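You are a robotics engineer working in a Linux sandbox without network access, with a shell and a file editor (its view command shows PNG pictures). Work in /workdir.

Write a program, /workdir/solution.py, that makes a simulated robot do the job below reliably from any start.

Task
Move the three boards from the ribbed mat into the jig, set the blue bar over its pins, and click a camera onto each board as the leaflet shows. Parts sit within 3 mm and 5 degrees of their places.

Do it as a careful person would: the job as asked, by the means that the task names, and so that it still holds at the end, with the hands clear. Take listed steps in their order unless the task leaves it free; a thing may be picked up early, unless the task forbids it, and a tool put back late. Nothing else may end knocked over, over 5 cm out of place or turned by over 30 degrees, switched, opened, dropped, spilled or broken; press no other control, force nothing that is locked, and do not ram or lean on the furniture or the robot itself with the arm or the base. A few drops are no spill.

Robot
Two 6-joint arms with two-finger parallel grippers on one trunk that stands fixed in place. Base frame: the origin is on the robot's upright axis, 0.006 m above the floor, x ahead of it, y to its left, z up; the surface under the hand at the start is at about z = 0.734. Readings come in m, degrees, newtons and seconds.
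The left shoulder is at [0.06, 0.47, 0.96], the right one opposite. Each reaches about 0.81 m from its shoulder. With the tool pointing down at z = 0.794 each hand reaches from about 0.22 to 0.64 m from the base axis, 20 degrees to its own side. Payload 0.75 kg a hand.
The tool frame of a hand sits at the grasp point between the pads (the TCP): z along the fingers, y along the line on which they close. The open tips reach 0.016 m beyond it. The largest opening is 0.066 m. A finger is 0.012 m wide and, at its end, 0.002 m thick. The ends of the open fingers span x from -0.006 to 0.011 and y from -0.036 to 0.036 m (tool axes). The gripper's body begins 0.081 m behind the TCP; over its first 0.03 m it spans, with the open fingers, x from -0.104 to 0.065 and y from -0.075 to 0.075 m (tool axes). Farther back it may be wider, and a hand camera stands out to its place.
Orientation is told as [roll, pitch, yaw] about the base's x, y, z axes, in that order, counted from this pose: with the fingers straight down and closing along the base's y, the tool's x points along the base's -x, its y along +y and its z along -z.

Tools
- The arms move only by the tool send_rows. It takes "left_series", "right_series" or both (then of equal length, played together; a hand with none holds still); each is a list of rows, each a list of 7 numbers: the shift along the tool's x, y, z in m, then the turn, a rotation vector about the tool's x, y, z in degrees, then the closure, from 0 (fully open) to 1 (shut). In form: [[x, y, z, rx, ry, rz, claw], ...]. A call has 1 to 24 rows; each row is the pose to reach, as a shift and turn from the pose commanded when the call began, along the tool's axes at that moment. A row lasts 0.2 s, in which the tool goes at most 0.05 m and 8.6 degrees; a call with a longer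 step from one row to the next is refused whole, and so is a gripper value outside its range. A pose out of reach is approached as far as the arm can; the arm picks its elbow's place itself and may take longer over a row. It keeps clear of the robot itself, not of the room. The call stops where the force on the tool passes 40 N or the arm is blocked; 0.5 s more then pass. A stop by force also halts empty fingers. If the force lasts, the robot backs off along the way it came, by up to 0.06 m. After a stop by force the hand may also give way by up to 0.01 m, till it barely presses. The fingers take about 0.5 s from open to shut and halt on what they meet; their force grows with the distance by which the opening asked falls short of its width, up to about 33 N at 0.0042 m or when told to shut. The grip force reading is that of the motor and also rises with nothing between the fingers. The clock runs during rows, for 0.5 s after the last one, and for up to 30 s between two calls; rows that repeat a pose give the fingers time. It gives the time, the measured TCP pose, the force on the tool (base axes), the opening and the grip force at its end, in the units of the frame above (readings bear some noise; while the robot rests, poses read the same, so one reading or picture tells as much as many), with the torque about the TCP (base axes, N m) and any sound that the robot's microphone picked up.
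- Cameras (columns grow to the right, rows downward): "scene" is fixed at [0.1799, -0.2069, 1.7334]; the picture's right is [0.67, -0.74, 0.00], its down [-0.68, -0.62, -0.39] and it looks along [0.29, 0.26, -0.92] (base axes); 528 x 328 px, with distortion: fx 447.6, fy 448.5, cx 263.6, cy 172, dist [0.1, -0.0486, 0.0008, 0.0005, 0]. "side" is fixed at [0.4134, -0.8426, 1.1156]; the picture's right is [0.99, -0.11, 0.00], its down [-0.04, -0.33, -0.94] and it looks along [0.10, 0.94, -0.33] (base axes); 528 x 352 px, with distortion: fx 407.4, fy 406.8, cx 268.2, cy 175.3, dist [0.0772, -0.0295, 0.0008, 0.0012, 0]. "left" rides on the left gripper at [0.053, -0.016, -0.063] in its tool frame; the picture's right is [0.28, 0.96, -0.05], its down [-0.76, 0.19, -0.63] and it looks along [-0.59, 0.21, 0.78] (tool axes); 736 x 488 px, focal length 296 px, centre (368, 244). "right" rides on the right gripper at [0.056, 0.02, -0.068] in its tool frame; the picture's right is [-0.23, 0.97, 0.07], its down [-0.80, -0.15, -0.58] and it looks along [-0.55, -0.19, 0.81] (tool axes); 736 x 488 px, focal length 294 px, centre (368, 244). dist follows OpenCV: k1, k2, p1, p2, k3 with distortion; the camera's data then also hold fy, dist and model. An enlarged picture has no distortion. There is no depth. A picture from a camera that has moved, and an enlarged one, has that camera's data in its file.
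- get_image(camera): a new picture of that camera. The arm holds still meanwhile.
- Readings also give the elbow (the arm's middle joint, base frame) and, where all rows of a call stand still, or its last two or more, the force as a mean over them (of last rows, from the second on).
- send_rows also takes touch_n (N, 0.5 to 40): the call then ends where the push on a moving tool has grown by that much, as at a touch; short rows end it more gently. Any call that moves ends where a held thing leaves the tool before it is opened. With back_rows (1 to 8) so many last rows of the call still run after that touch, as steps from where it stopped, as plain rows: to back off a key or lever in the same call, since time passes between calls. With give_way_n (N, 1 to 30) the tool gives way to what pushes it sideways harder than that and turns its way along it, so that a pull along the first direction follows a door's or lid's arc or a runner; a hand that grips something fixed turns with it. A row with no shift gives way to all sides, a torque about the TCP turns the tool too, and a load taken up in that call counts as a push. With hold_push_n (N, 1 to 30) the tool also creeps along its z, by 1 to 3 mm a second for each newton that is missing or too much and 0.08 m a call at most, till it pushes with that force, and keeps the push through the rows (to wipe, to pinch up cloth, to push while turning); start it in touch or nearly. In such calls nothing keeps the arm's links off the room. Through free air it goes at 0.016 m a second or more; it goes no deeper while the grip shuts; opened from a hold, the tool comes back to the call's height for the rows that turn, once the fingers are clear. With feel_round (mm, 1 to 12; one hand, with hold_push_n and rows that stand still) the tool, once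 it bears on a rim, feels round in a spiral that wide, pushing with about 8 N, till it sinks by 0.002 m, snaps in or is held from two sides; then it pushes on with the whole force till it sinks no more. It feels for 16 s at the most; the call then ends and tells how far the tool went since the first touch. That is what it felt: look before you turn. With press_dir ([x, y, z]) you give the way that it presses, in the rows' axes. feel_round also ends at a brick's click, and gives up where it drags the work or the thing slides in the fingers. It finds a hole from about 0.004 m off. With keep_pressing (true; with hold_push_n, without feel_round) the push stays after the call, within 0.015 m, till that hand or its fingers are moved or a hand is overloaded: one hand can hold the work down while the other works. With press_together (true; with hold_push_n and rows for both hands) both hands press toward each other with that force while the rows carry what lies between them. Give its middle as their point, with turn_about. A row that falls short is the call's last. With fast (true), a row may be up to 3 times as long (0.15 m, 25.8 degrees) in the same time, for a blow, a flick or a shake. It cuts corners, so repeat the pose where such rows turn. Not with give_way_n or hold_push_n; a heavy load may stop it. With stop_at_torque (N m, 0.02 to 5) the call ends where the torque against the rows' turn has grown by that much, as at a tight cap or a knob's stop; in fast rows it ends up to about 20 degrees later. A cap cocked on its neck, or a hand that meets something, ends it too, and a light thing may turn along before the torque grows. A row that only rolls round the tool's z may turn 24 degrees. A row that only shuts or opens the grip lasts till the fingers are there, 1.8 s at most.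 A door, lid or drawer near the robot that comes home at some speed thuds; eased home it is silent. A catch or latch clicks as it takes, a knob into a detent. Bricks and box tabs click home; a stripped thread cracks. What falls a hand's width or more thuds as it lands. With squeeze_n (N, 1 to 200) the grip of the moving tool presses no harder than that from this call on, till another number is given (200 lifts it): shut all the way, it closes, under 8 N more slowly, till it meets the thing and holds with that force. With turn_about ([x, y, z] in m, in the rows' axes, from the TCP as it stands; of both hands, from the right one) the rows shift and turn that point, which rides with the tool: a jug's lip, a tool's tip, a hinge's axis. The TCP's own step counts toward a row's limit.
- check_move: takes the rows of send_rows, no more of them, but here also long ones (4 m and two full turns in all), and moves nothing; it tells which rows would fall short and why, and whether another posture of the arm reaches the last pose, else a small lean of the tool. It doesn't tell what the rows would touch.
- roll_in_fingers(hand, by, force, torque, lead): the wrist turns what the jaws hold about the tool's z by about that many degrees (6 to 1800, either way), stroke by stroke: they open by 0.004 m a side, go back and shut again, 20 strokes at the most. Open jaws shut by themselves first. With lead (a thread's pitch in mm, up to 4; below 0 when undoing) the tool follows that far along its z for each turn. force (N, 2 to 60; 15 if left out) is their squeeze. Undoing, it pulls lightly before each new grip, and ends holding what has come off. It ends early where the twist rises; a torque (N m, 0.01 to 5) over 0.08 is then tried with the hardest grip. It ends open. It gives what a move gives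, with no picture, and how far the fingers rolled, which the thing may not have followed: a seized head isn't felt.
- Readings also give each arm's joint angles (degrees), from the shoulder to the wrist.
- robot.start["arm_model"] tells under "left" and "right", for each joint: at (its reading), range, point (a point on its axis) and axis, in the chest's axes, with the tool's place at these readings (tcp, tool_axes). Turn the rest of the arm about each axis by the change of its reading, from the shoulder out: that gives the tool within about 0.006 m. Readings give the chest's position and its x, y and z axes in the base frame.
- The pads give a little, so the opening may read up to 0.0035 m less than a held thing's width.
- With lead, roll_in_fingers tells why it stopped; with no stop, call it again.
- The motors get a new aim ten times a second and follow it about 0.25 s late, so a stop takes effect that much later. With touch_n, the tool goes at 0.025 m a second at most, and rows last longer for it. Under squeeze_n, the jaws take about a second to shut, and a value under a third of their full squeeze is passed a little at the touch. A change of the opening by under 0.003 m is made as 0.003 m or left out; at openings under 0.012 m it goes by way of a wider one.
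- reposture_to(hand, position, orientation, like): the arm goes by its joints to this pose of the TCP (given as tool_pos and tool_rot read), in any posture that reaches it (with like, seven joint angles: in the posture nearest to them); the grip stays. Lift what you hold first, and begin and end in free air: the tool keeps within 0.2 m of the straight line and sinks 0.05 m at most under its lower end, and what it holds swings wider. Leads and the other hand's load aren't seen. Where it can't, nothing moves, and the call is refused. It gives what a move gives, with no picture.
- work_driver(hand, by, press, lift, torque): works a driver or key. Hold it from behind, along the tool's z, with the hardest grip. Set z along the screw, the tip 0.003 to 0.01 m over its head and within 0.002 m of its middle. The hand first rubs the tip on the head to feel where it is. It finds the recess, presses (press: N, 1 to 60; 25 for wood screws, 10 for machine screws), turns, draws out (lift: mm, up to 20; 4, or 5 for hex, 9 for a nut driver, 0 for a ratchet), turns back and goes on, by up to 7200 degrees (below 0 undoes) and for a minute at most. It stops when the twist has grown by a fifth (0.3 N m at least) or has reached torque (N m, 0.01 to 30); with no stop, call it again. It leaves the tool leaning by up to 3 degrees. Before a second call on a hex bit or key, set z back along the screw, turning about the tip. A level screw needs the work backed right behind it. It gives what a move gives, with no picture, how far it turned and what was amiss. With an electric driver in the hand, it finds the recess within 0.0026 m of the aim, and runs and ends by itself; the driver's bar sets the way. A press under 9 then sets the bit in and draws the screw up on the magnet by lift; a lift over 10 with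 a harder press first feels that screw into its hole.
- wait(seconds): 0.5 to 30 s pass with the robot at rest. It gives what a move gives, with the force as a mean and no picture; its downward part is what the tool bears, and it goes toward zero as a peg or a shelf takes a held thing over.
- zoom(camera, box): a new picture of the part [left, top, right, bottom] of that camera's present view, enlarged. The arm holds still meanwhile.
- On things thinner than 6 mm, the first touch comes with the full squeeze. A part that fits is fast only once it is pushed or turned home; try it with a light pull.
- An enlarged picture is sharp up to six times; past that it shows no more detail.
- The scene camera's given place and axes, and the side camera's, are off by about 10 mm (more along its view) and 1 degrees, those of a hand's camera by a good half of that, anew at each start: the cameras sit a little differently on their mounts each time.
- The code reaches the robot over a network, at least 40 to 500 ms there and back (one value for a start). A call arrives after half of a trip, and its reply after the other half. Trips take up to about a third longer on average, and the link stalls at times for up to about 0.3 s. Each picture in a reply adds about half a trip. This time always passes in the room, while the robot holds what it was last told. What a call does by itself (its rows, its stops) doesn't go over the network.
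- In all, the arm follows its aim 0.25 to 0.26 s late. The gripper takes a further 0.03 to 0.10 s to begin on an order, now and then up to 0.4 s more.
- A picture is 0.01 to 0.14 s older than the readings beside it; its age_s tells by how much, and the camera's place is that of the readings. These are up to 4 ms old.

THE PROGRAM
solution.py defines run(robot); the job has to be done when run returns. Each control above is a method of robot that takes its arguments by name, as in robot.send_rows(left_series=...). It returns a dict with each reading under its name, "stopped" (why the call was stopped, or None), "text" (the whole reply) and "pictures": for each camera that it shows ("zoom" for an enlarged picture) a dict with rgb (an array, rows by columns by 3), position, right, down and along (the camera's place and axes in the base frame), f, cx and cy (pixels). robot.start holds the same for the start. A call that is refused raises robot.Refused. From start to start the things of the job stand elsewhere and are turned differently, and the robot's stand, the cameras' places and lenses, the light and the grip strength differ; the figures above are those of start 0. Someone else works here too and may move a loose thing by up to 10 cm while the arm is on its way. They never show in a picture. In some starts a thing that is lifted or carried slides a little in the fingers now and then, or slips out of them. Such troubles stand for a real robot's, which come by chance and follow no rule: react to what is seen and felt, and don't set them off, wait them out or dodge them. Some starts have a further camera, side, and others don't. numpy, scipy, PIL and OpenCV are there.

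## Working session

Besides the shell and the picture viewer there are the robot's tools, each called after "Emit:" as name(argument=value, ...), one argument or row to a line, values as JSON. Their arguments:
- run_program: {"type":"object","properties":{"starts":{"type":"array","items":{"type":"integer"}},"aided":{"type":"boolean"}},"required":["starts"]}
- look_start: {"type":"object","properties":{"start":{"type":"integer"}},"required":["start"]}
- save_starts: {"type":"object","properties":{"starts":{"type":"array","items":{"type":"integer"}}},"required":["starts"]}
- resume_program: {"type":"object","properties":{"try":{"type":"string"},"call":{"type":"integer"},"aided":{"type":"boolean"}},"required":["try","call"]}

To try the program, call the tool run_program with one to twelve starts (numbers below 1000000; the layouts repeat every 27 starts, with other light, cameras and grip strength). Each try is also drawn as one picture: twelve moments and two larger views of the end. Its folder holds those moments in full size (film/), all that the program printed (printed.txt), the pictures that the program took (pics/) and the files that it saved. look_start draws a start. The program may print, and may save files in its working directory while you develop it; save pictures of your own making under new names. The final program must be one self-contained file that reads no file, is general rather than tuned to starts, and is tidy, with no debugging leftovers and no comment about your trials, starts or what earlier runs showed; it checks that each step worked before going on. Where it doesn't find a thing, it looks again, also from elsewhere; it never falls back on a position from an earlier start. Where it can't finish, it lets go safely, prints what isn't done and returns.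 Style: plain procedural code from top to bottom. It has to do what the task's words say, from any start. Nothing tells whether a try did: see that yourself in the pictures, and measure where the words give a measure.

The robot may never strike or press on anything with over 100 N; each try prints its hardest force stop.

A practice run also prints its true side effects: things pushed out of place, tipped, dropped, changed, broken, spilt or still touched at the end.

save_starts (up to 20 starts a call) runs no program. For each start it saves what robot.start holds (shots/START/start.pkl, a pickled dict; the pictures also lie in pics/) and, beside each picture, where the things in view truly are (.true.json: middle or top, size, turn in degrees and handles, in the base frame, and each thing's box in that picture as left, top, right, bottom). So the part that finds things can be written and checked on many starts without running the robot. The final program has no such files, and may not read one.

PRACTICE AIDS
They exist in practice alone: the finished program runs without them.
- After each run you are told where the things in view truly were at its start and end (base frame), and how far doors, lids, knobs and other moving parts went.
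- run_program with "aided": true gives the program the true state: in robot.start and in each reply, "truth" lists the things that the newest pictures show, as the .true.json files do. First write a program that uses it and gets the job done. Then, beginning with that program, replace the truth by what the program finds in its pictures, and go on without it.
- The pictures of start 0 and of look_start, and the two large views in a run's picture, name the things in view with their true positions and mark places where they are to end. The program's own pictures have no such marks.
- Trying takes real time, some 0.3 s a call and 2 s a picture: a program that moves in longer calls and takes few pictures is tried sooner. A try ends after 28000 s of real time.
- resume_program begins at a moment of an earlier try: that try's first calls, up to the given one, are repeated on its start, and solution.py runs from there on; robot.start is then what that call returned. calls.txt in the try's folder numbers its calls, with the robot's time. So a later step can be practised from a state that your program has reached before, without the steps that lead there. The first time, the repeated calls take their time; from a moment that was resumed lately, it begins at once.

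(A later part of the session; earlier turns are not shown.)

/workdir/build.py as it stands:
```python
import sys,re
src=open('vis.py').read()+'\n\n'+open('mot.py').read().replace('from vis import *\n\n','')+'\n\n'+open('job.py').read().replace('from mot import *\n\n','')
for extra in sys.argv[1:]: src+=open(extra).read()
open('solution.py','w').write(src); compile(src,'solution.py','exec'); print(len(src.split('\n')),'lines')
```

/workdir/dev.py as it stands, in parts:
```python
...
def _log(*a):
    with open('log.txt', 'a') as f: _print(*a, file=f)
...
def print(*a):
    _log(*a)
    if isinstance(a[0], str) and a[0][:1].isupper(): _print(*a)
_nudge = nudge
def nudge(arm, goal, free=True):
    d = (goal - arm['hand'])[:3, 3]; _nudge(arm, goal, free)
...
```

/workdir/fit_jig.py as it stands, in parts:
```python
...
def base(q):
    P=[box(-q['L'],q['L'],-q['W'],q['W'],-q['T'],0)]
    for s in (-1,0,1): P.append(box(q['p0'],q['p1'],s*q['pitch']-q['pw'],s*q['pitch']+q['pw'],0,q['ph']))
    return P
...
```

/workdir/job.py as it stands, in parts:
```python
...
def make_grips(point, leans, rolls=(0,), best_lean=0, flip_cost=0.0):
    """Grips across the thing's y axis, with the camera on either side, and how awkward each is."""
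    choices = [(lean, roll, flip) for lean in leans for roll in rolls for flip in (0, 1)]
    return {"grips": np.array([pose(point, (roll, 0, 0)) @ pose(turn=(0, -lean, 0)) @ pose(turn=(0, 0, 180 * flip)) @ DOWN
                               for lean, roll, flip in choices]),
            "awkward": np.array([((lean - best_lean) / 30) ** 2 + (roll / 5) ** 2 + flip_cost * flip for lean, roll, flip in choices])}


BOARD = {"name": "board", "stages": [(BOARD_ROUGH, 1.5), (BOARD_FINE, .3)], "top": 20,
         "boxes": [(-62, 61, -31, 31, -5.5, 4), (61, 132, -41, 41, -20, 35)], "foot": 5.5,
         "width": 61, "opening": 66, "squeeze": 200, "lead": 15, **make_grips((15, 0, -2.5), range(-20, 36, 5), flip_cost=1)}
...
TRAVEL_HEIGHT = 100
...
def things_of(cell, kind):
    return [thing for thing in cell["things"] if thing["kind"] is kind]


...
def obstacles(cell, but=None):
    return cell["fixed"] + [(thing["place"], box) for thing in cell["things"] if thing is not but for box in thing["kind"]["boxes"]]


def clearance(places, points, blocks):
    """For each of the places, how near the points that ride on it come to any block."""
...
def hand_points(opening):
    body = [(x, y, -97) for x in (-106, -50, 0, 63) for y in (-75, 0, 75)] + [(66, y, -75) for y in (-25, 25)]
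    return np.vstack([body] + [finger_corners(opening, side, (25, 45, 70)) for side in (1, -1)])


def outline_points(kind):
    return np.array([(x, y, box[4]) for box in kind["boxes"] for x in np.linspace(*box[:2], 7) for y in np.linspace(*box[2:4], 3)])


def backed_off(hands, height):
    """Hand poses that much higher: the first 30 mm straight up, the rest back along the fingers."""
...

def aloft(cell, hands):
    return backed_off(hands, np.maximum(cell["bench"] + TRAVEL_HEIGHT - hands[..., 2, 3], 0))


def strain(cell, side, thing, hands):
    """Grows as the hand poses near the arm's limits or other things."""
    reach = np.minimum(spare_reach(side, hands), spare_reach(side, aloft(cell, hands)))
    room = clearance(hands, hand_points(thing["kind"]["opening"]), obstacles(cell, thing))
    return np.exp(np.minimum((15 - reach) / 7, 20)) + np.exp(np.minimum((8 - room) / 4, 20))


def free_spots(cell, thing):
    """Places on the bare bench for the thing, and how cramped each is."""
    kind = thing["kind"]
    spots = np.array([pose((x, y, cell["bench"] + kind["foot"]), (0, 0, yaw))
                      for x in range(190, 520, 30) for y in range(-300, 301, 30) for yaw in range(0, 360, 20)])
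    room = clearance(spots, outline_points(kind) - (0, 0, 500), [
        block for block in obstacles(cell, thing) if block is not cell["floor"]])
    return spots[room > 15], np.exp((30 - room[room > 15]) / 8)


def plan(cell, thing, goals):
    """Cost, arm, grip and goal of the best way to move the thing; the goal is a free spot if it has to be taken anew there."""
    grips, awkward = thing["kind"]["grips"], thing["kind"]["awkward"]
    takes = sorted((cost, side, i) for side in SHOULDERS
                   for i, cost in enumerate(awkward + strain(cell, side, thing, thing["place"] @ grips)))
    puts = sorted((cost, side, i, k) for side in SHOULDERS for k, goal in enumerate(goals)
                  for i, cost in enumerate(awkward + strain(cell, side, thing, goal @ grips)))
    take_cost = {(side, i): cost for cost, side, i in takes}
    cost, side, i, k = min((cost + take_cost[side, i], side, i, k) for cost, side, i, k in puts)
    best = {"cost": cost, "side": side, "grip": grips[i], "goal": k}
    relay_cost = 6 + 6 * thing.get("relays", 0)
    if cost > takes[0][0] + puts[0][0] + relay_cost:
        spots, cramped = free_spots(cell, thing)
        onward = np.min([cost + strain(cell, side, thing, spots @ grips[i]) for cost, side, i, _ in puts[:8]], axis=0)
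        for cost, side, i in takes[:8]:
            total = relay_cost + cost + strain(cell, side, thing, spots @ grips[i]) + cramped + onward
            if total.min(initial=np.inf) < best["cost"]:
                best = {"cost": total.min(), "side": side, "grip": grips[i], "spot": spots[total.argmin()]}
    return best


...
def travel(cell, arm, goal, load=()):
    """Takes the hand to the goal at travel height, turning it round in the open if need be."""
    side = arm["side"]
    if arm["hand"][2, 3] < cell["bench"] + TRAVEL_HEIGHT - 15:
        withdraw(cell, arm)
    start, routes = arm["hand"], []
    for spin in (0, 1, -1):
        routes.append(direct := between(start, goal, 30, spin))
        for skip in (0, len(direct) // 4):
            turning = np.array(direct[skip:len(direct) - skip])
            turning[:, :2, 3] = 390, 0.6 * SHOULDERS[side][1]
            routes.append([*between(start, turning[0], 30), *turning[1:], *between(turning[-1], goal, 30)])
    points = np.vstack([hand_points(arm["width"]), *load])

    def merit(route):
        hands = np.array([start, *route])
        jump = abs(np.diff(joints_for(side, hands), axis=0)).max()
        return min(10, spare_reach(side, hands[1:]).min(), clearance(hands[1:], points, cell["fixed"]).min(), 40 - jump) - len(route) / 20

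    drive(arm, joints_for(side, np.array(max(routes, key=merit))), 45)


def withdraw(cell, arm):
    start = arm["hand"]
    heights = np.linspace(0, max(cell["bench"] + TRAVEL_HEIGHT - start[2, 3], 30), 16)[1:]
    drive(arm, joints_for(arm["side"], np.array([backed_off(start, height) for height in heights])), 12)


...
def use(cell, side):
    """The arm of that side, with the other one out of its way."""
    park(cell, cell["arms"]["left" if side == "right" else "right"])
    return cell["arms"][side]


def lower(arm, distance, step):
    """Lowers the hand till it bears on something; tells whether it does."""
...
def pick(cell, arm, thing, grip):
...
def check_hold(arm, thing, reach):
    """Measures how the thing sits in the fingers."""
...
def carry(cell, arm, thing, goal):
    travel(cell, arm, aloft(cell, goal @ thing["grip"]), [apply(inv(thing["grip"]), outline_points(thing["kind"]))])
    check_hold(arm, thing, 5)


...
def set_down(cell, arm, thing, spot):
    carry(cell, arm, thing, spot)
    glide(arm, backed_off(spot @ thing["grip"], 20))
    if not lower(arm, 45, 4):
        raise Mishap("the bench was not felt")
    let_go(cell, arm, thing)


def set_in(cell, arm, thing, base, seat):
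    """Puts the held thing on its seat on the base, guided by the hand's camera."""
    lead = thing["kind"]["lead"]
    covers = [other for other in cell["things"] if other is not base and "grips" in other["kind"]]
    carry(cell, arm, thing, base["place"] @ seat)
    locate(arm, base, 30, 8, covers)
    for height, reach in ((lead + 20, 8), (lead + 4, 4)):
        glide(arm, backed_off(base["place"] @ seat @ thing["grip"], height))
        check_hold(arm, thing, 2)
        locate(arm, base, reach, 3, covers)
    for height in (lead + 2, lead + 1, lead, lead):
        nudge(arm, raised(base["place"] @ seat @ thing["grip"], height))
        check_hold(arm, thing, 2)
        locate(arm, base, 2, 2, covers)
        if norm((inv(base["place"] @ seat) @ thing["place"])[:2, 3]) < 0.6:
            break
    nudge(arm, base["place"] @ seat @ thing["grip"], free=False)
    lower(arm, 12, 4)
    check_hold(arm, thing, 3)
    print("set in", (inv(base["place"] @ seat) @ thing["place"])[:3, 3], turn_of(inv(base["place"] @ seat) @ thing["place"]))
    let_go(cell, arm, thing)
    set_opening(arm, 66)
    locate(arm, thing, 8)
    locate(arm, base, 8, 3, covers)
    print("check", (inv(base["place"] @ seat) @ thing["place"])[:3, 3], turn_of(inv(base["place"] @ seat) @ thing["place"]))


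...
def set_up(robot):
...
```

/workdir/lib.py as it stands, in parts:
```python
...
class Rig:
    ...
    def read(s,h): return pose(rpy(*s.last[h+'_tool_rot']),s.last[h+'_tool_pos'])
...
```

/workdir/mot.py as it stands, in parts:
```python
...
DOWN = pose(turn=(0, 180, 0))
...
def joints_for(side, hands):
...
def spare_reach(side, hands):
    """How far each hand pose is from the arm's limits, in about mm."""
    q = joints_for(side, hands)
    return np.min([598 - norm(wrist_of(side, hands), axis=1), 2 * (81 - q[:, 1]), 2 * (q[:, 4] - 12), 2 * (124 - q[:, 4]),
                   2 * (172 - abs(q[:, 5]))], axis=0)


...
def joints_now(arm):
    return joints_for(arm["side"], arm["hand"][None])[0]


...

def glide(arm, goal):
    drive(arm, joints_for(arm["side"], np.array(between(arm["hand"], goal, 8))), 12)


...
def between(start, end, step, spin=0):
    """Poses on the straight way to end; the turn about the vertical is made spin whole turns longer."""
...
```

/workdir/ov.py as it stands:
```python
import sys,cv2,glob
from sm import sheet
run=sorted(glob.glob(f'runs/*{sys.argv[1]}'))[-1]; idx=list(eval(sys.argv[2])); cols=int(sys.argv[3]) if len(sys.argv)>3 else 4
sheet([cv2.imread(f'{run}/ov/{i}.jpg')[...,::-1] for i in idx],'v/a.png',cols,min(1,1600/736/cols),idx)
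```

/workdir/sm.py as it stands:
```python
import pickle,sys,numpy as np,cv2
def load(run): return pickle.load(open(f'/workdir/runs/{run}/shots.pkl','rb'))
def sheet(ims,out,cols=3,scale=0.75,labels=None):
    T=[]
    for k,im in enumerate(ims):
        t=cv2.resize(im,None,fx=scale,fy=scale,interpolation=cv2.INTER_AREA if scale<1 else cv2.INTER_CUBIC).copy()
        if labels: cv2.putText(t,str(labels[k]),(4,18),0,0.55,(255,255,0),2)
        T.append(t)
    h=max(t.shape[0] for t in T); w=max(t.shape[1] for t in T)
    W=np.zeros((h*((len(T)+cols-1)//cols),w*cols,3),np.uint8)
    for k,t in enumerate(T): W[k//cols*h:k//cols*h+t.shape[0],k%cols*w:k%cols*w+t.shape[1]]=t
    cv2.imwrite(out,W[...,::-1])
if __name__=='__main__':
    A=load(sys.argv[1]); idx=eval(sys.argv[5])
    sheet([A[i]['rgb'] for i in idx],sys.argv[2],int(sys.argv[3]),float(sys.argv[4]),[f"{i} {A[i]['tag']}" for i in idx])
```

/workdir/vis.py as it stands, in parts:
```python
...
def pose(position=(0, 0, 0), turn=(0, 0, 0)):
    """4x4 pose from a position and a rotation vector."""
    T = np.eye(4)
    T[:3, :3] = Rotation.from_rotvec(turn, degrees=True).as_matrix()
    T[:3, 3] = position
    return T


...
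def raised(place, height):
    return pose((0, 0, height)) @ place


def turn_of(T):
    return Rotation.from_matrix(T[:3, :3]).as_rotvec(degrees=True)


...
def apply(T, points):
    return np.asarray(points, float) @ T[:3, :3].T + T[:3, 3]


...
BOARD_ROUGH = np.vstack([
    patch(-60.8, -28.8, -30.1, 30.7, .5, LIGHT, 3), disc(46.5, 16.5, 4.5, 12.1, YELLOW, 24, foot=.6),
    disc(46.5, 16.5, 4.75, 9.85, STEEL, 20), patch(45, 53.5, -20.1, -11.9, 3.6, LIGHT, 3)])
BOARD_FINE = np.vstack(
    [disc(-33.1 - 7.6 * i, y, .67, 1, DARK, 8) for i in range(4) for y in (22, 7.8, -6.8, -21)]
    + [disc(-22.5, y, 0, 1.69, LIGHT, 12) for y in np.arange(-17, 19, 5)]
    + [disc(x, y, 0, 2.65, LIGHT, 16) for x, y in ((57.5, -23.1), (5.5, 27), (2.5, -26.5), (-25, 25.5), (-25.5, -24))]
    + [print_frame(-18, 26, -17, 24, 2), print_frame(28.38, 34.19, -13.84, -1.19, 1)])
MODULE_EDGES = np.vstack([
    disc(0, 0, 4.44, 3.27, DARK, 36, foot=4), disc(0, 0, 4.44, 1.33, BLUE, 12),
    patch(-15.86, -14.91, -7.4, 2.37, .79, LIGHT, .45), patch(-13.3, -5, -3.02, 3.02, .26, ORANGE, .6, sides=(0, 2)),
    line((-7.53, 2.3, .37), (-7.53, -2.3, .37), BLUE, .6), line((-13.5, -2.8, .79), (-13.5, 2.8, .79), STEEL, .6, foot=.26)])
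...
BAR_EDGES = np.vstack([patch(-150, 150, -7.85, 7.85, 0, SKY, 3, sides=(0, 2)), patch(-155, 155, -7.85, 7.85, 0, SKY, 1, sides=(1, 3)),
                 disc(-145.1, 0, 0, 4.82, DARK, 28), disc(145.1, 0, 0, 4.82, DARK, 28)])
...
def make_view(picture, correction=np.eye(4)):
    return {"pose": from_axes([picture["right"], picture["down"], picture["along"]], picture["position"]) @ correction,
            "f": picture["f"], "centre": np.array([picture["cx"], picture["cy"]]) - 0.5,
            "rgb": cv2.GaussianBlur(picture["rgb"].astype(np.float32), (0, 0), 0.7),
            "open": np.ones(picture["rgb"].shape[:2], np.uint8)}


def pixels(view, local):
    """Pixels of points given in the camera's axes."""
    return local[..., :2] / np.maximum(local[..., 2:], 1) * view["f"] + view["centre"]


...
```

Emit:
run_program(
  starts=[0],
)

```text
start 0: the program ran to its end; ended at 146 s after 75 calls; force stops 0; side effects: cam board a is still touched; picture: runs/016_start0/film.png
truly, at the start (base frame, m): terminal board middle [0.418, 0.369, 0.754], turned 130.0 degrees; terminal board middle [0.481, 0.261, 0.754], turned -63.0 degrees; terminal board middle [0.5, 0.171, 0.754], turned -72.0 degrees; hold-down bar middle [0.375, -0.146, 0.743], turned 93.0 degrees; scanner camera module middle [0.503, -0.333, 0.752], turned -68.0 degrees; scanner camera module middle [0.519, -0.378, 0.752], turned -57.0 degrees; scanner camera module middle [0.551, -0.315, 0.752], turned -69.0 degrees; scanner camera module middle [0.567, -0.36, 0.752], turned 95.0 degrees; first receipt printer middle [0.343, 0.309, 0.759], turned to -12.9 degrees (shut 0.0, open 40.0); module rest middle [0.535, -0.344, 0.742], turned -70.0 degrees; ribbed foam mat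 middle [0.49, 0.283, 0.741], turned -63.0 degrees; third receipt printer middle [0.59, 0.2, 0.766], turned to 0.0 degrees (shut 0.0, open 40.0); second receipt printer middle [0.566, 0.302, 0.766], turned to 0.0 degrees (shut 0.0, open 40.0)
truly, at the end (base frame, m): terminal board middle [0.453, 0.033, 0.866], turned -75.0 degrees; terminal board middle [0.481, 0.261, 0.754], turned -63.0 degrees; terminal board middle [0.5, 0.171, 0.754], turned -72.0 degrees; hold-down bar middle [0.375, -0.146, 0.743], turned 93.0 degrees; scanner camera module middle [0.503, -0.333, 0.752], turned -68.0 degrees; scanner camera module middle [0.519, -0.378, 0.752], turned -57.0 degrees; scanner camera module middle [0.551, -0.315, 0.752], turned -69.0 degrees; scanner camera module middle [0.567, -0.36, 0.752], turned 95.0 degrees; first receipt printer middle [0.497, 0.066, 0.805], turned to -85.0 degrees (shut 0.0, open 40.0); third receipt printer middle [0.59, 0.2, 0.766], turned to 0.0 degrees (shut 0.0, open 40.0); ribbed foam mat middle [0.49, 0.283, 0.741], turned -63.0 degrees; second receipt printer middle [0.566, 0.302, 0.766], turned to 0.0 degrees (shut 0.0, open 40.0); camera leaflet middle [0.837, -0.063, 0.867], turned -77.0 degrees; module rest middle [0.535, -0.344, 0.742], turned -70.0 degrees; carton of card readers middle [0.81, 0.272, 0.817], turned -80.0 degrees; carton of foam pads middle [0.716, 0.436, 0.872], turned -120.0 degrees
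truly, parts that move: first receipt printer turns from 0 (shut) to 40 (open) degrees: -12.9 at the start, -85 to -0 on the way, -85 at the end; third receipt printer turns from 0 (shut) to 40 (open) degrees: 0 at the start, 0 to 0 on the way, 0 at the end; second receipt printer turns from 0 (shut) to 40 (open) degrees: 0 at the start, 0 to 0 on the way, 0 at the end
^^^
  File "solution.py", line 697, in check_hold
    locate(arm, thing, reach)
    ~~~~~~^^^^^^^^^^^^^^^^^^^
  File "solution.py", line 477, in locate
    raise Mishap(f"the {thing['kind']['name']} was not seen where it was expected")
<run_path>.Mishap: the board was not seen where it was expected

real 89 cpu 8
```

```bash
cd /workdir && cat $(ls -d runs/*start0 | tail -1)/log.txt | cut -c1-170
```

```text
  #1 c12 board candidates<survey r7.5 q0.86 d[ 1.2  0.1 -4.4] [0.3 0.8 0. ]
  #2 c13 board candidates<survey r7.5 q0.87 d[ 0.7 -0.8 -3. ] [ 0.4  0.6 -0. ]
  #3 c14 board candidates<survey r7.5 q0.88 d[-0.6 -0.7 -1.1] [-0.2 -0.2  0.1]
  #4 c15 board candidates<survey r7.5 q0.40 d[-2.  -0.7 -3.2] [ 0.2 -1.7 -0.1]
  #5 c16 board candidates<survey r7.5 q0.45 d[-1.5  0.3 -2.4] [-0.4 -1.2 -0.2]
  #6 c17 jig candidates<survey r15 q0.42 d[ 0.  -0.9  1. ] [ 0.3 -0.8 -0.3]
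  #7 c21 jig candidates<survey r15 q0.50 d[ 0.2  0.3 -0.6] [ 0.  0. -0.]
  #8 c22 module rest candidates<survey r10 q0.37 d[ 0.1  1.4 -1.3] [-0.7 -0.4  0.1]
  #9 c26 jig candidates<survey r15 q0.83 d[ 0.5 -1.5 -3. ] [-0.5  0.4 -0.2]
  #10 c27 bar candidates<survey r10 q0.96 d[-1.5 -1.  -2.4] [ 3.3  1.3 -0.5]
  #11 c28 module rest candidates<survey r10 q0.49 d[ 2.2  2.1 -0.2] [ 0.5  0.3 -2.4]
  #12 c33 module rest candidates<survey r10 q1.00 d[-1.  -0.3 -1.4] [ 0.4 -0.1 -0.2]
board [424.6 369.1 753.7] {'cost': np.float64(11.645113059959469), 'side': 'left'} [-0.2  0.  -1. ] -0.9848077530122081 [250.   90.  736.3]
  #13 c38 board pick r30 q0.86 d[ 8.2 -5.7 -0.3] [ 0.3 -0.   1.1]
  #14 c40 board pick r8 q0.87 d[-1.3  0.1  0.5] [-0.2  0.3  0.2]
  #15 c42 board pick r4 q0.84 d[-0.7 -0.3 -0.2] [-0.   0.1  0. ]
    nudge c43 [-2.1  1.2 -6.9] miss [0.5 0.1 0.4] spare [41.1] F[-0.4, -1.4, 0.7] w66.0
  #16 c44 board pick r2 q0.84 d[-0.3 -0.1  0.2] [ 0. -0.  0.]
    nudge c45 [-0.3  0.1 -8.2] miss [-1.9  1.2 -0.9] spare [39.6] F[-0.7, 0.2, -0.1] w66.0
    nudge c46 [ 1.9 -1.2  0.9] miss [-0.2 -0.4 -0.1] spare [38.6] F[0.6, -0.9, -1.2] w66.0
  #17 c49 board check_hold<pick r5 q0.83 d[-0.3  1.1  0.5] [0.4 0.3 0.1]
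  #18 c52 board check_hold<carry r5 q0.90 d[0.1 0.1 0.4] [ 0.   2.4 -0.2]
    nudge c54 [ 0.  0. -4.] miss [0.3 0.2 0.9] spare [27.3] F[-2.1, 0.3, 2.7] w60.0
    nudge c55 [-0.3 -0.2 -4. ] miss [0.7 0.1 0.7] spare [27.1] F[-0.4, 1.1, 3.6] w60.0
    nudge c56 [-0.7 -0.1 -4. ] miss [0.7 0.  3.9] spare [27.1] F[-1.5, 1.5, 2.5] w60.0
board [250.6  86.7 752.5] {'cost': np.float64(6.242592604639821), 'side': 'right', 'goal': 0} [ 0.6  0.  -0.8] -0.8191520442889918 [0. 0. 0.]
  #19 c62 board pick r30 q0.83 d[-7.3  4.5 -9.2] [ 2.8 -0.7  4.1]
  #20 c64 board pick r8 q0.80 d[ 0.8 -2.2  1.1] [-0.1 -0.3  0.1]
  #21 c66 board pick r4 q0.74 d[ 0.  -1.1  0.3] [ 0.1 -0.3  0.1]
    nudge c67 [-0.1 -0.5 -6. ] miss [-0.3 -0.5 -1.3] spare [42.1] F[-0.6, -0.6, 0.7] w66.0
  #22 c68 board pick r2 q0.72 d[ 0.  -0.2 -0.2] [0.  0.2 0. ]
    nudge c69 [ 0.5  0.6 -7. ] miss [-0.2  0.7  1.6] spare [40.6] F[-0.5, -0.4, 2.3] w66.0
    nudge c70 [ 0.2 -0.7 -1.6] miss [-0.3 -0.1  0.1] spare [40.5] F[-0.2, -1.0, 5.0] w66.0
  #23 c73 board check_hold<pick r5 q0.76 d[0.4 0.2 0.4] [-0.1 -0.  -0.1]
  #24 c75 board check_hold<carry r5 q0.08 d[-4.7  0.2  1.5] [ 0.  -0.1  2.6]
Traceback (most recent call last):
  File "solution.py", line 834, in run
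    try: _run(_Robot(robot))
         ~~~~^^^^^^^^^^^^^^^
  File "solution.py", line 783, in run
    boards.append(bring(cell, [board for board in things_of(cell, BOARD) if "done" not in board], jig, [seat]))
                  ~~~~~^^^^^^^^^^^^^^^^^^^^^^^^^^^^^^^^^^^^^^^^^^^^^^^^^^^^^^^^^^^^^^^^^^^^^^^^^^^^^^^^^^^^^^^
  File "solution.py", line 757, in bring
    set_in(cell, arm, thing, base, seats[way["goal"]])
    ~~~~~~^^^^^^^^^^^^^^^^^^^^^^^^^^^^^^^^^^^^^^^^^^^^
  File "solution.py", line 724, in set_in
    carry(cell, arm, thing, base["place"] @ seat)
    ~~~~~^^^^^^^^^^^^^^^^^^^^^^^^^^^^^^^^^^^^^^^^
  File "solution.py", line 703, in carry
    check_hold(arm, thing, 5)
    ~~~~~~~~~~^^^^^^^^^^^^^^^
  File "solution.py", line 697, in check_hold
    locate(arm, thing, reach)
    ~~~~~~^^^^^^^^^^^^^^^^^^^
  File "solution.py", line 477, in locate
    raise Mishap(f"the {thing['kind']['name']} was not seen where it was expected")
<run_path>.Mishap: the board was not seen where it was expected
```

```bash
cd /workdir && python ov.py start0 "(13,16,17,18,19,22,23,24)" 4; ls runs/016_start0/film; tail -5 runs/016_start0/calls.txt | cut -c1-300
```

```text
00_0s.png
01_12s.png
02_24s.png
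03_36s.png
04_48s.png
05_60s.png
06_73s.png
07_85s.png
08_97s.png
09_112s.png
10_129s.png
11_146s.png
71 135.5 s send_rows
72 140.1 s send_rows
73 140.3 s zoom
74 145.5 s send_rows
75 145.7 s zoom
```

View /workdir/v/a.png

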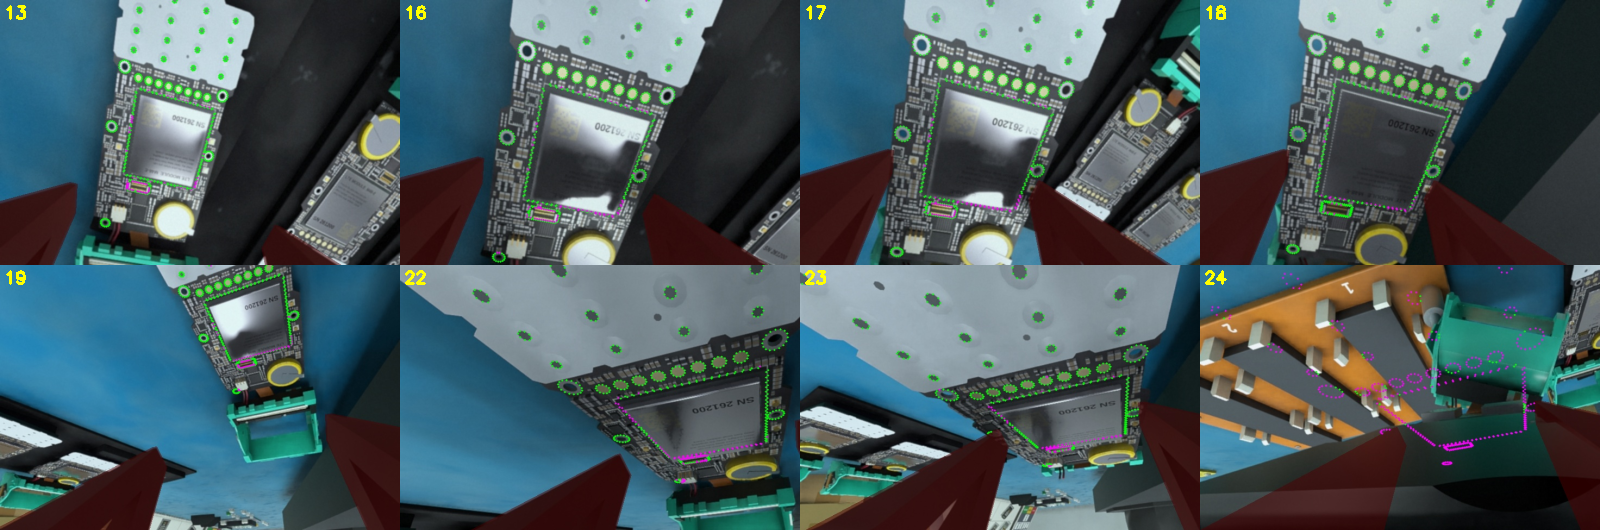

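View /workdir/runs/016_start0/film.png

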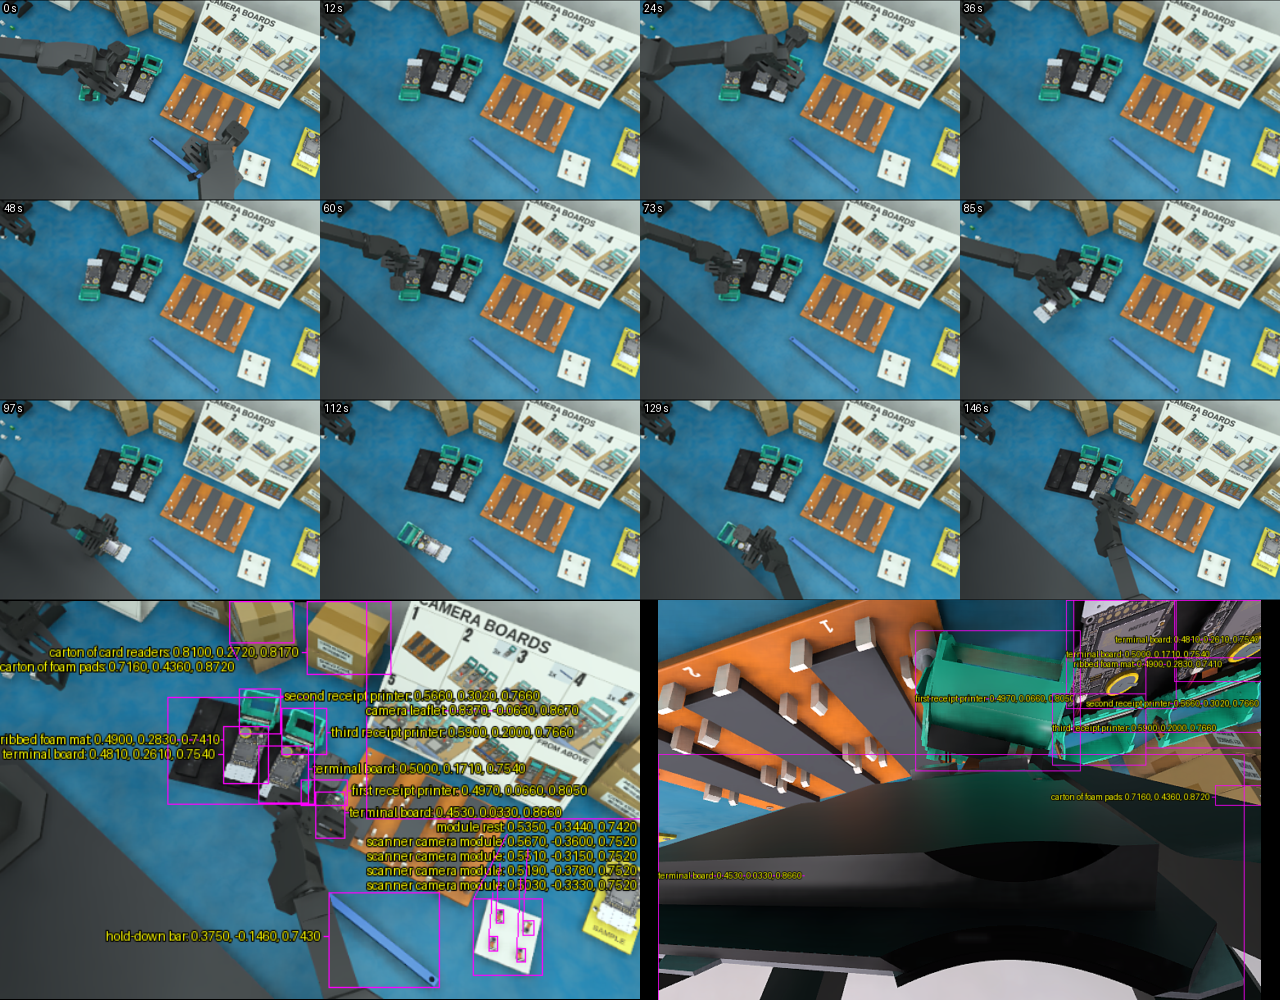

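```bash
cd /workdir
cat >> dev.py <<'EOF'
_s = [0]
def snap(arm, cam='side', size=110, dz=-20):
    r = arm['robot']; p = r.start['pictures'].get(cam) or r.start['pictures']['scene']; cam = cam if cam in r.start['pictures'] else 'scene'
    v = make_view(p); loc = apply(inv(v['pose']), arm['hand'][:3, 3] + (0, 0, dz)); u = pixels(v, loc); h, w = p['rgb'].shape[:2]
    e = np.array([1, h / w]) * max(size * v['f'] / loc[2], w / 12); c = np.clip(u - e, 0, np.array([w, h]) - 2 * e)
    im = r.zoom(camera=cam, box=[*c.tolist(), *(c + 2 * e).tolist()])['pictures']['zoom']['rgb']; _s[0] += 1
    cv2.imwrite(f'ov/{1000 + _s[0]}.jpg', im[..., ::-1]); _log(f'  snap {1000 + _s[0]}')
EOF
cat > x.py <<'EOF'
def _run(robot):
    cell = set_up(robot); arm = use(cell, 'left')
    b = min(things_of(cell, BOARD), key=lambda t: t['place'][1, 3])
    grip = pose((25, 0, -2.5)) @ pose(turn=(0, -20, 0)) @ DOWN
    pick(cell, arm, b, grip); snap(arm, size=150)
    glide(arm, raised(arm['hand'], 50)); snap(arm, size=150); check_hold(arm, b, 5)
    spot = pose((300, 200, cell['bench'] + 5.5))
    glide(arm, raised(spot @ b['grip'], 145)); snap(arm, size=130, dz=-40); check_hold(arm, b, 5)
    for h in (95, 80, 70, 60, 50, 40, 30, 20, 12):
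        glide(arm, raised(spot @ b['grip'], h)); snap(arm, size=130, dz=-30); check_hold(arm, b, 5); print('h', h, arm['hand'][:3, 3], b['place'][:3, 3], turn_of(b['place']))
EOF
python build.py dev.py x.py
```

```text
854 lines
```

Emit:
run_program(
  starts=[0],
)

```text
start 0: the program ran to its end; ended at 106 s after 72 calls; force stops 0; side effects: cam board c is still touched; picture: runs/017_start0/film.png
truly, at the start (base frame, m): terminal board middle [0.418, 0.369, 0.754], turned 130.0 degrees; terminal board middle [0.481, 0.261, 0.754], turned -63.0 degrees; terminal board middle [0.5, 0.171, 0.754], turned -72.0 degrees; hold-down bar middle [0.375, -0.146, 0.743], turned 93.0 degrees; scanner camera module middle [0.503, -0.333, 0.752], turned -68.0 degrees; scanner camera module middle [0.519, -0.378, 0.752], turned -57.0 degrees; scanner camera module middle [0.551, -0.315, 0.752], turned -69.0 degrees; scanner camera module middle [0.567, -0.36, 0.752], turned 95.0 degrees; first receipt printer middle [0.343, 0.309, 0.759], turned to -12.9 degrees (shut 0.0, open 40.0); module rest middle [0.535, -0.344, 0.742], turned -70.0 degrees; ribbed foam mat middle [0.49, 0.283, 0.741], turned -63.0 degrees; third receipt printer middle [0.59, 0.2, 0.766], turned to 0.0 degrees (shut 0.0, open 40.0); second receipt printer middle [0.566, 0.302, 0.766], turned to 0.0 degrees (shut 0.0, open 40.0)
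truly, at the end (base frame, m): terminal board middle [0.418, 0.369, 0.754], turned 130.0 degrees; terminal board middle [0.481, 0.261, 0.754], turned -63.0 degrees; terminal board middle [0.299, 0.19, 0.784], turned -88.0 degrees; hold-down bar middle [0.375, -0.146, 0.743], turned 93.0 degrees; scanner camera module middle [0.503, -0.333, 0.752], turned -68.0 degrees; scanner camera module middle [0.519, -0.378, 0.752], turned -57.0 degrees; scanner camera module middle [0.551, -0.315, 0.752], turned -69.0 degrees; scanner camera module middle [0.567, -0.36, 0.752], turned 95.0 degrees; third receipt printer middle [0.38, 0.193, 0.771], turned to -85.0 degrees (shut 0.0, open 40.0); first receipt printer middle [0.343, 0.309, 0.759], turned to -12.9 degrees (shut 0.0, open 40.0); ribbed foam mat middle [0.49, 0.283, 0.741], turned -63.0 degrees; second receipt printer middle [0.566, 0.302, 0.766], turned to 0.0 degrees (shut 0.0, open 40.0); module rest middle [0.535, -0.344, 0.742], turned -70.0 degrees
truly, parts that move: first receipt printer turns from 0 (shut) to 40 (open) degrees: -12.9 at the start, -12.9 to -12.9 on the way, -12.9 at the end; third receipt printer turns from 0 (shut) to 40 (open) degrees: 0 at the start, -85 to 0.1 on the way, -85 at the end; second receipt printer turns from 0 (shut) to 40 (open) degrees: 0 at the start, 0 to 0 on the way, 0 at the end
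^^^
  File "solution.py", line 697, in check_hold
    locate(arm, thing, reach)
    ~~~~~~^^^^^^^^^^^^^^^^^^^
  File "solution.py", line 477, in locate
    raise Mishap(f"the {thing['kind']['name']} was not seen where it was expected")
<run_path>.Mishap: the board was not seen where it was expected

real 75 cpu 7
```

```bash
cd /workdir && tail -n +13 $(ls -d runs/*start0 | tail -1)/log.txt | grep -v snap | cut -c1-170; python ov.py start0 "range(1001,1013)" 4
```

```text
  #13 c37 board pick r30 q0.81 d[10.5  8.7  0.3] [ 0.8 -0.1  0.9]
  #14 c39 board pick r8 q0.86 d[0.7 0.7 0.6] [ 0.1 -0.1  0.1]
  #15 c41 board pick r4 q0.78 d[0.6 0.2 0.1] [0.1 0.  0.1]
    nudge c42 [ 0.5  0.8 -5.9] miss [ 0.7  2.4 -1.1] spare [49.2] F[-0.4, 0.7, 1.0] w66.0
  #16 c43 board pick r2 q0.76 d[ 0.   0.1 -0.1] [-0.  -0.1  0. ]
    nudge c44 [-0.8 -2.2 -7. ] miss [-0.2  0.4  0.7] spare [48.] F[-1.1, 0.5, 0.8] w66.0
    nudge c45 [ 0.2 -0.4 -0.7] miss [-0.6  0.5 -1.5] spare [47.5] F[0.3, 0.1, 0.3] w66.0
    nudge c46 [ 0.6 -0.5  1.5] miss [ 0.4 -1.4  1.7] spare [48.3] F[3.1, -1.5, -2.0] w66.0
  #17 c49 board check_hold<pick r5 q0.72 d[ 0.1 -1.7  0.4] [-0.2  0.3 -0.1]
  #18 c53 board check_hold r5 q0.72 d[-0.  0.  0.] [ 0.1 -0.1  0. ]
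  #19 c57 board check_hold r5 q0.72 d[-0. -0. -0.] [-0.   0.1 -0. ]
  #20 c60 board check_hold r5 q0.72 d[0.  0.  0.1] [ 0.  -0.3 -0. ]
h 95 [324.3 200.3 830.7] [299.7 199.8 831.9] [ 0.  -0.  -0.1]
  #21 c63 board check_hold r5 q0.72 d[ 0.  -0.  -0.1] [0.  0.2 0. ]
h 80 [324.2 200.8 815.3] [299.6 200.2 816.4] [-0.1  0.1  0.2]
  #22 c66 board check_hold r5 q0.71 d[-0. -0. -0.] [-0.   0.1 -0. ]
h 70 [324.7 199.7 804.8] [300.1 199.2 805.9] [ 0.1  0.3 -0.1]
  #23 c69 board check_hold r5 q0.69 d[-0.  0. -1.] [-0.1 -0.9  0. ]
h 60 [324.3 199.3 797. ] [299.7 198.9 796.8] [-0.6 -1.4 -0.1]
  #24 c72 board check_hold r5 q0.28 d[-4.1  0.   1.8] [ 0.1 -0.3 -0.1]
Traceback (most recent call last):
  File "solution.py", line 834, in run
    try: _run(_Robot(robot))
         ~~~~^^^^^^^^^^^^^^^
  File "solution.py", line 853, in _run
  File "solution.py", line 697, in check_hold
    locate(arm, thing, reach)
    ~~~~~~^^^^^^^^^^^^^^^^^^^
  File "solution.py", line 477, in locate
    raise Mishap(f"the {thing['kind']['name']} was not seen where it was expected")
<run_path>.Mishap: the board was not seen where it was expected
[ WARN:0@0.013] global loadsave.cpp:275 findDecoder imread_('runs/017_start0/ov/1009.jpg'): can't open/read file: check file path/integrity
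Traceback (most recent call last):
  File "/workdir/ov.py", line 4, in <module>
    sheet([cv2.imread(f'{run}/ov/{i}.jpg')[...,::-1] for i in idx],'v/a.png',cols,min(1,1600/736/cols),idx)
           ~~~~~~~~~~~~~~~~~~~~~~~~~~~~~~~^^^^^^^^^^
TypeError: 'NoneType' object is not subscriptable
```

View /workdir/v/a.png

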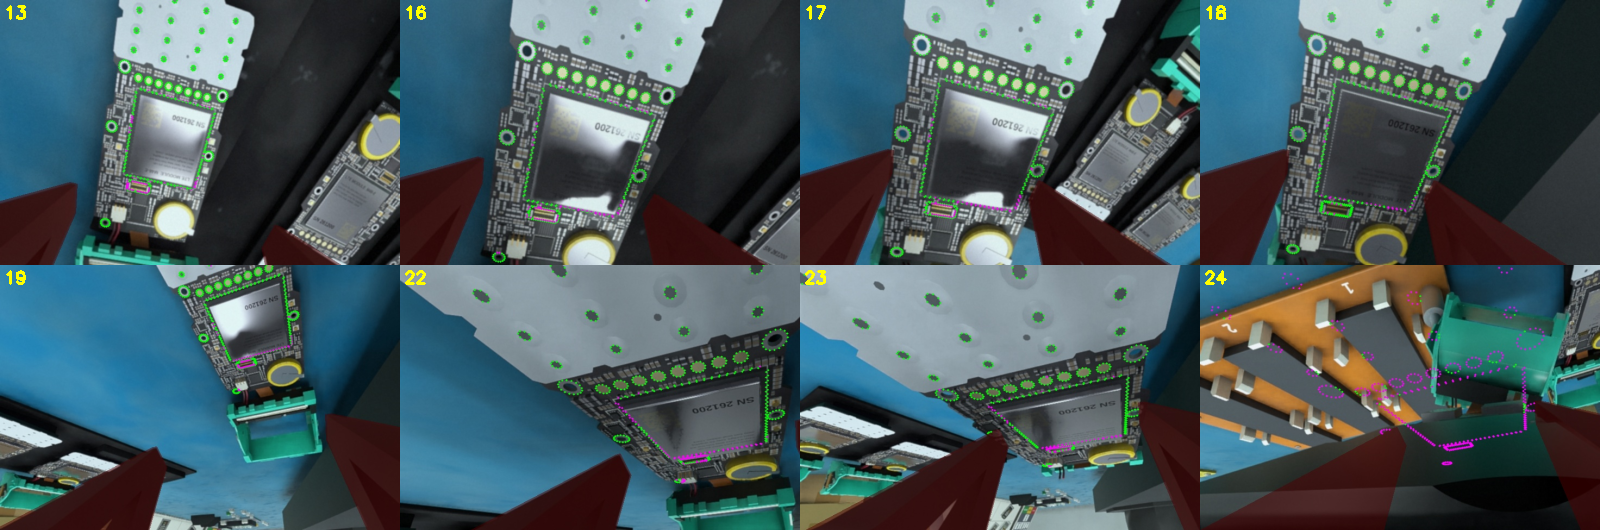

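```bash
cd /workdir && python ov.py start0 "range(1001,1009)" 3
```

```text
(no output)
```

View /workdir/v/a.png

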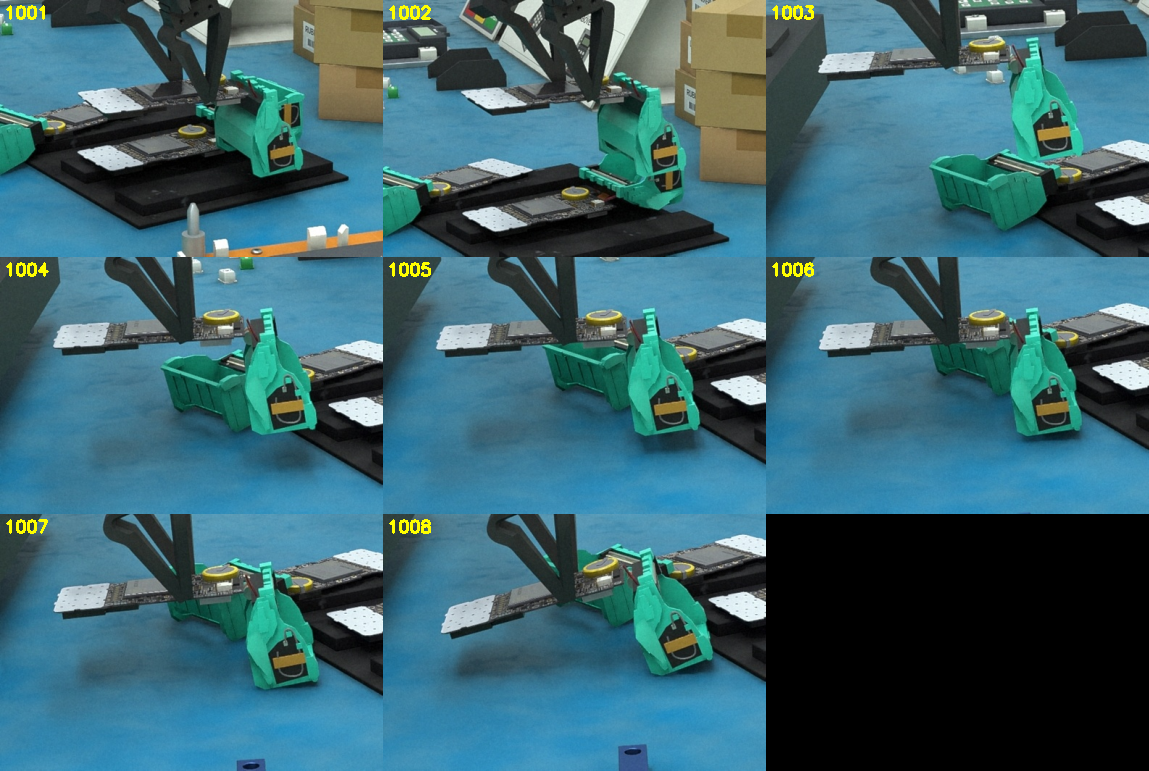

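```bash
cd /workdir
python - <<'EOF'
s=open('job.py').read()
a=s.index('BOARD = {'); b=s.index('JIG = {')
s=s[:a]+'''# A lifted board's printer hangs down from its hinge, so the board is drawn backwards as it sinks to lay the printer out.
LAYING_OUT = [pose((61 + ahead, 0, height), (0, -tilt, 0)) @ pose((-61, 0, 0))
              for ahead, height, tilt in ((50, 72, 15), (50, 62, 15), (29, 56, 12), (20, 52, 9), (10, 46, 5), (0, 37, 0))]
BOARD = {"name": "board", "stages": [(BOARD_ROUGH, 1.5), (BOARD_FINE, .3)], "top": 20, "foot": 5.5,
         "boxes": [(-62, 61, -31, 31, -5.5, 4), (61, 130, -41, 41, -66, 35)],
         "width": 61, "opening": 66, "squeeze": 200, "travel": 145, "way_in": LAYING_OUT, "lead": 15,
         **make_grips((24, 0, -2.5), range(-15, 36, 5), flip_cost=1)}
BAR = {"name": "bar", "stages": [(BAR_EDGES, 2), (BAR_EDGES, .6)], "top": 17, "foot": 17, "boxes": [(-155, 155, -8, 8, -17, 0)],
       "width": 16, "opening": 36, "squeeze": 200, "travel": 110, "way_in": [pose((0, 0, 48))], "lead": 28,
       **make_grips((0, 0, -8), range(-35, 36, 5))}
CAMERA = {"name": "camera", "stages": [(MODULE_EDGES, .5), (MODULE_EDGES, .2)], "top": 16, "foot": .3,
          "boxes": [(-17.4, -13.5, -8.1, 3.1, -.3, .9), (-13.5, -4, -3.1, 3.1, -.3, .4), (-4.2, 4.2, -4.2, 4.2, -.3, 4.5)],
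          "width": 8.3, "opening": 22, "squeeze": 14, "travel": 95, "way_in": [pose((0, 0, 28))], "lead": 6,
          **make_grips((0, 0, 2), range(-20, 46, 5), (-8, -4, 0, 4, 8), best_lean=15, flip_cost=1)}
'''+s[b:]
s=s.replace('''def aloft(cell, hands):
    return backed_off(hands, np.maximum(cell["bench"] + TRAVEL_HEIGHT - hands[..., 2, 3], 0))


def strain(cell, side, thing, hands):
    """Grows as the hand poses near the arm's limits or other things."""
    reach = np.minimum(spare_reach(side, hands), spare_reach(side, aloft(cell, hands)))
    room = clearance(hands, hand_points(thing["kind"]["opening"]), obstacles(cell, thing))
    return np.exp(np.minimum((15 - reach) / 7, 20)) + np.exp(np.minimum((8 - room) / 4, 20))
''','''def aloft(cell, hands, height=TRAVEL_HEIGHT):
    return backed_off(hands, np.maximum(cell["bench"] + height - hands[..., 2, 3], 0))


def strain(cell, side, thing, places, grips, putting):
    """Grows as taking or putting the thing brings the hand near the arm's limits or other things."""
    kind = thing["kind"]
    stations = [places @ grips] + [places @ step @ grips for step in kind["way_in"][:2] if putting]
    reach = np.min([spare_reach(side, hands) for hands in stations + [aloft(cell, stations[putting], kind["travel"])]], axis=0)
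    room = np.min([clearance(hands, hand_points(kind["opening"]), obstacles(cell, thing)) for hands in stations[::2]], axis=0)
    return np.exp(np.minimum((15 - reach) / 7, 20)) + np.exp(np.minimum((8 - room) / 4, 20))
''')
s=s.replace('''    room = clearance(spots, outline_points(kind) - (0, 0, 500), [
        block for block in obstacles(cell, thing) if block is not cell["floor"]])
''','''    blocks = [block for block in obstacles(cell, thing) if block is not cell["floor"]]
    room = np.min([clearance(spots @ pose((ahead, 0, 0)), outline_points(kind) * (1, 1, 0) - (0, 0, 50), blocks)
                   for ahead in (0, kind["way_in"][0][0, 3] * 0.8)], axis=0)
''')
s=s.replace('strain(cell, side, thing, thing["place"] @ grips)','strain(cell, side, thing, thing["place"], grips, False)')
s=s.replace('strain(cell, side, thing, goal @ grips)','strain(cell, side, thing, goal, grips, True)')
s=s.replace('[cost + strain(cell, side, thing, spots @ grips[i])','[cost + strain(cell, side, thing, spots, grips[i], False)')
s=s.replace('cost + strain(cell, side, thing, spots @ grips[i]) + cramped','cost + strain(cell, side, thing, spots, grips[i], True) + cramped')
s=s.replace('''def withdraw(cell, arm):
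    start = arm["hand"]
    heights = np.linspace(0, max(cell["bench"] + TRAVEL_HEIGHT - start[2, 3], 30), 16)[1:]
    drive(arm, joints_for(arm["side"], np.array([backed_off(start, height) for height in heights])), 12)
''','''def withdraw(cell, arm, height=TRAVEL_HEIGHT):
    glide(arm, raised(arm["hand"], 30), aloft(cell, arm["hand"], max(height, arm["hand"][2, 3] + 31 - cell["bench"])))
''')
s=s.replace('''    withdraw(cell, arm)
    check_hold(arm, thing, 5)
''','''    withdraw(cell, arm, kind["travel"])
    check_hold(arm, thing, 5)
''')
s=s.replace('''    travel(cell, arm, aloft(cell, goal @ thing["grip"]), [apply(inv(thing["grip"]), outline_points(thing["kind"]))])
''','''    kind, grip = thing["kind"], thing["grip"]
    travel(cell, arm, aloft(cell, goal @ kind["way_in"][0] @ grip, kind["travel"]), [apply(inv(grip), outline_points(kind))])
''')
s=s.replace('''    glide(arm, backed_off(spot @ thing["grip"], 20))
    if not lower(arm, 45, 4):''','''    glide(arm, *(spot @ step @ thing["grip"] for step in thing["kind"]["way_in"] + [pose((0, 0, 15))]))
    check_hold(arm, thing, 5)
    if not lower(arm, 40, 5):''')
s=s.replace('''    for height, reach in ((lead + 20, 8), (lead + 4, 4)):
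        glide(arm, backed_off(base["place"] @ seat @ thing["grip"], height))
''','''    for steps, reach in ((way_in[:1], 8), (way_in[1:] + [pose((0, 0, lead + 4))], 4)):
        glide(arm, *(base["place"] @ seat @ step @ thing["grip"] for step in steps))
''')
s=s.replace('''    lead = thing["kind"]["lead"]
''','''    way_in, lead = thing["kind"]["way_in"], thing["kind"]["lead"]
''')
open('job.py','w').write(s)
s=open('mot.py').read()
s=s.replace('''def glide(arm, goal):
    drive(arm, joints_for(arm["side"], np.array(between(arm["hand"], goal, 8))), 12)
''','''def glide(arm, *goals):
    path = [hand for start, end in zip((arm["hand"], *goals), goals) for hand in between(start, end, 6)]
    drive(arm, joints_for(arm["side"], np.array(path)), 12)
''')
open('mot.py','w').write(s)
s=open('dev.py').read()
s=s.replace('''_nudge = nudge
''','''_drive = drive; _moves = []
def drive(arm, angles, step, free=True):
    m = dict(side=arm['side'], q0=joints_now(arm), want=np.array(angles), step=step, free=free, aim0=arm['aim'], trim=arm['trim'].copy(), hold='grip' in str([t.keys() for t in _cell.get('things', [])]))
    _drive(arm, angles, step, free); m.update(q1=joints_now(arm), aim1=arm['aim']); _moves.append(m); _pickle.dump(_moves, open('moves.pkl', 'wb'))
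_cell = {}
_set_up = set_up
def set_up(robot):
    global _cell
    _cell = _set_up(robot); return _cell
_nudge = nudge
''')
open('dev.py','w').write(s)
EOF
python build.py dev.py
```

```text
862 lines
```

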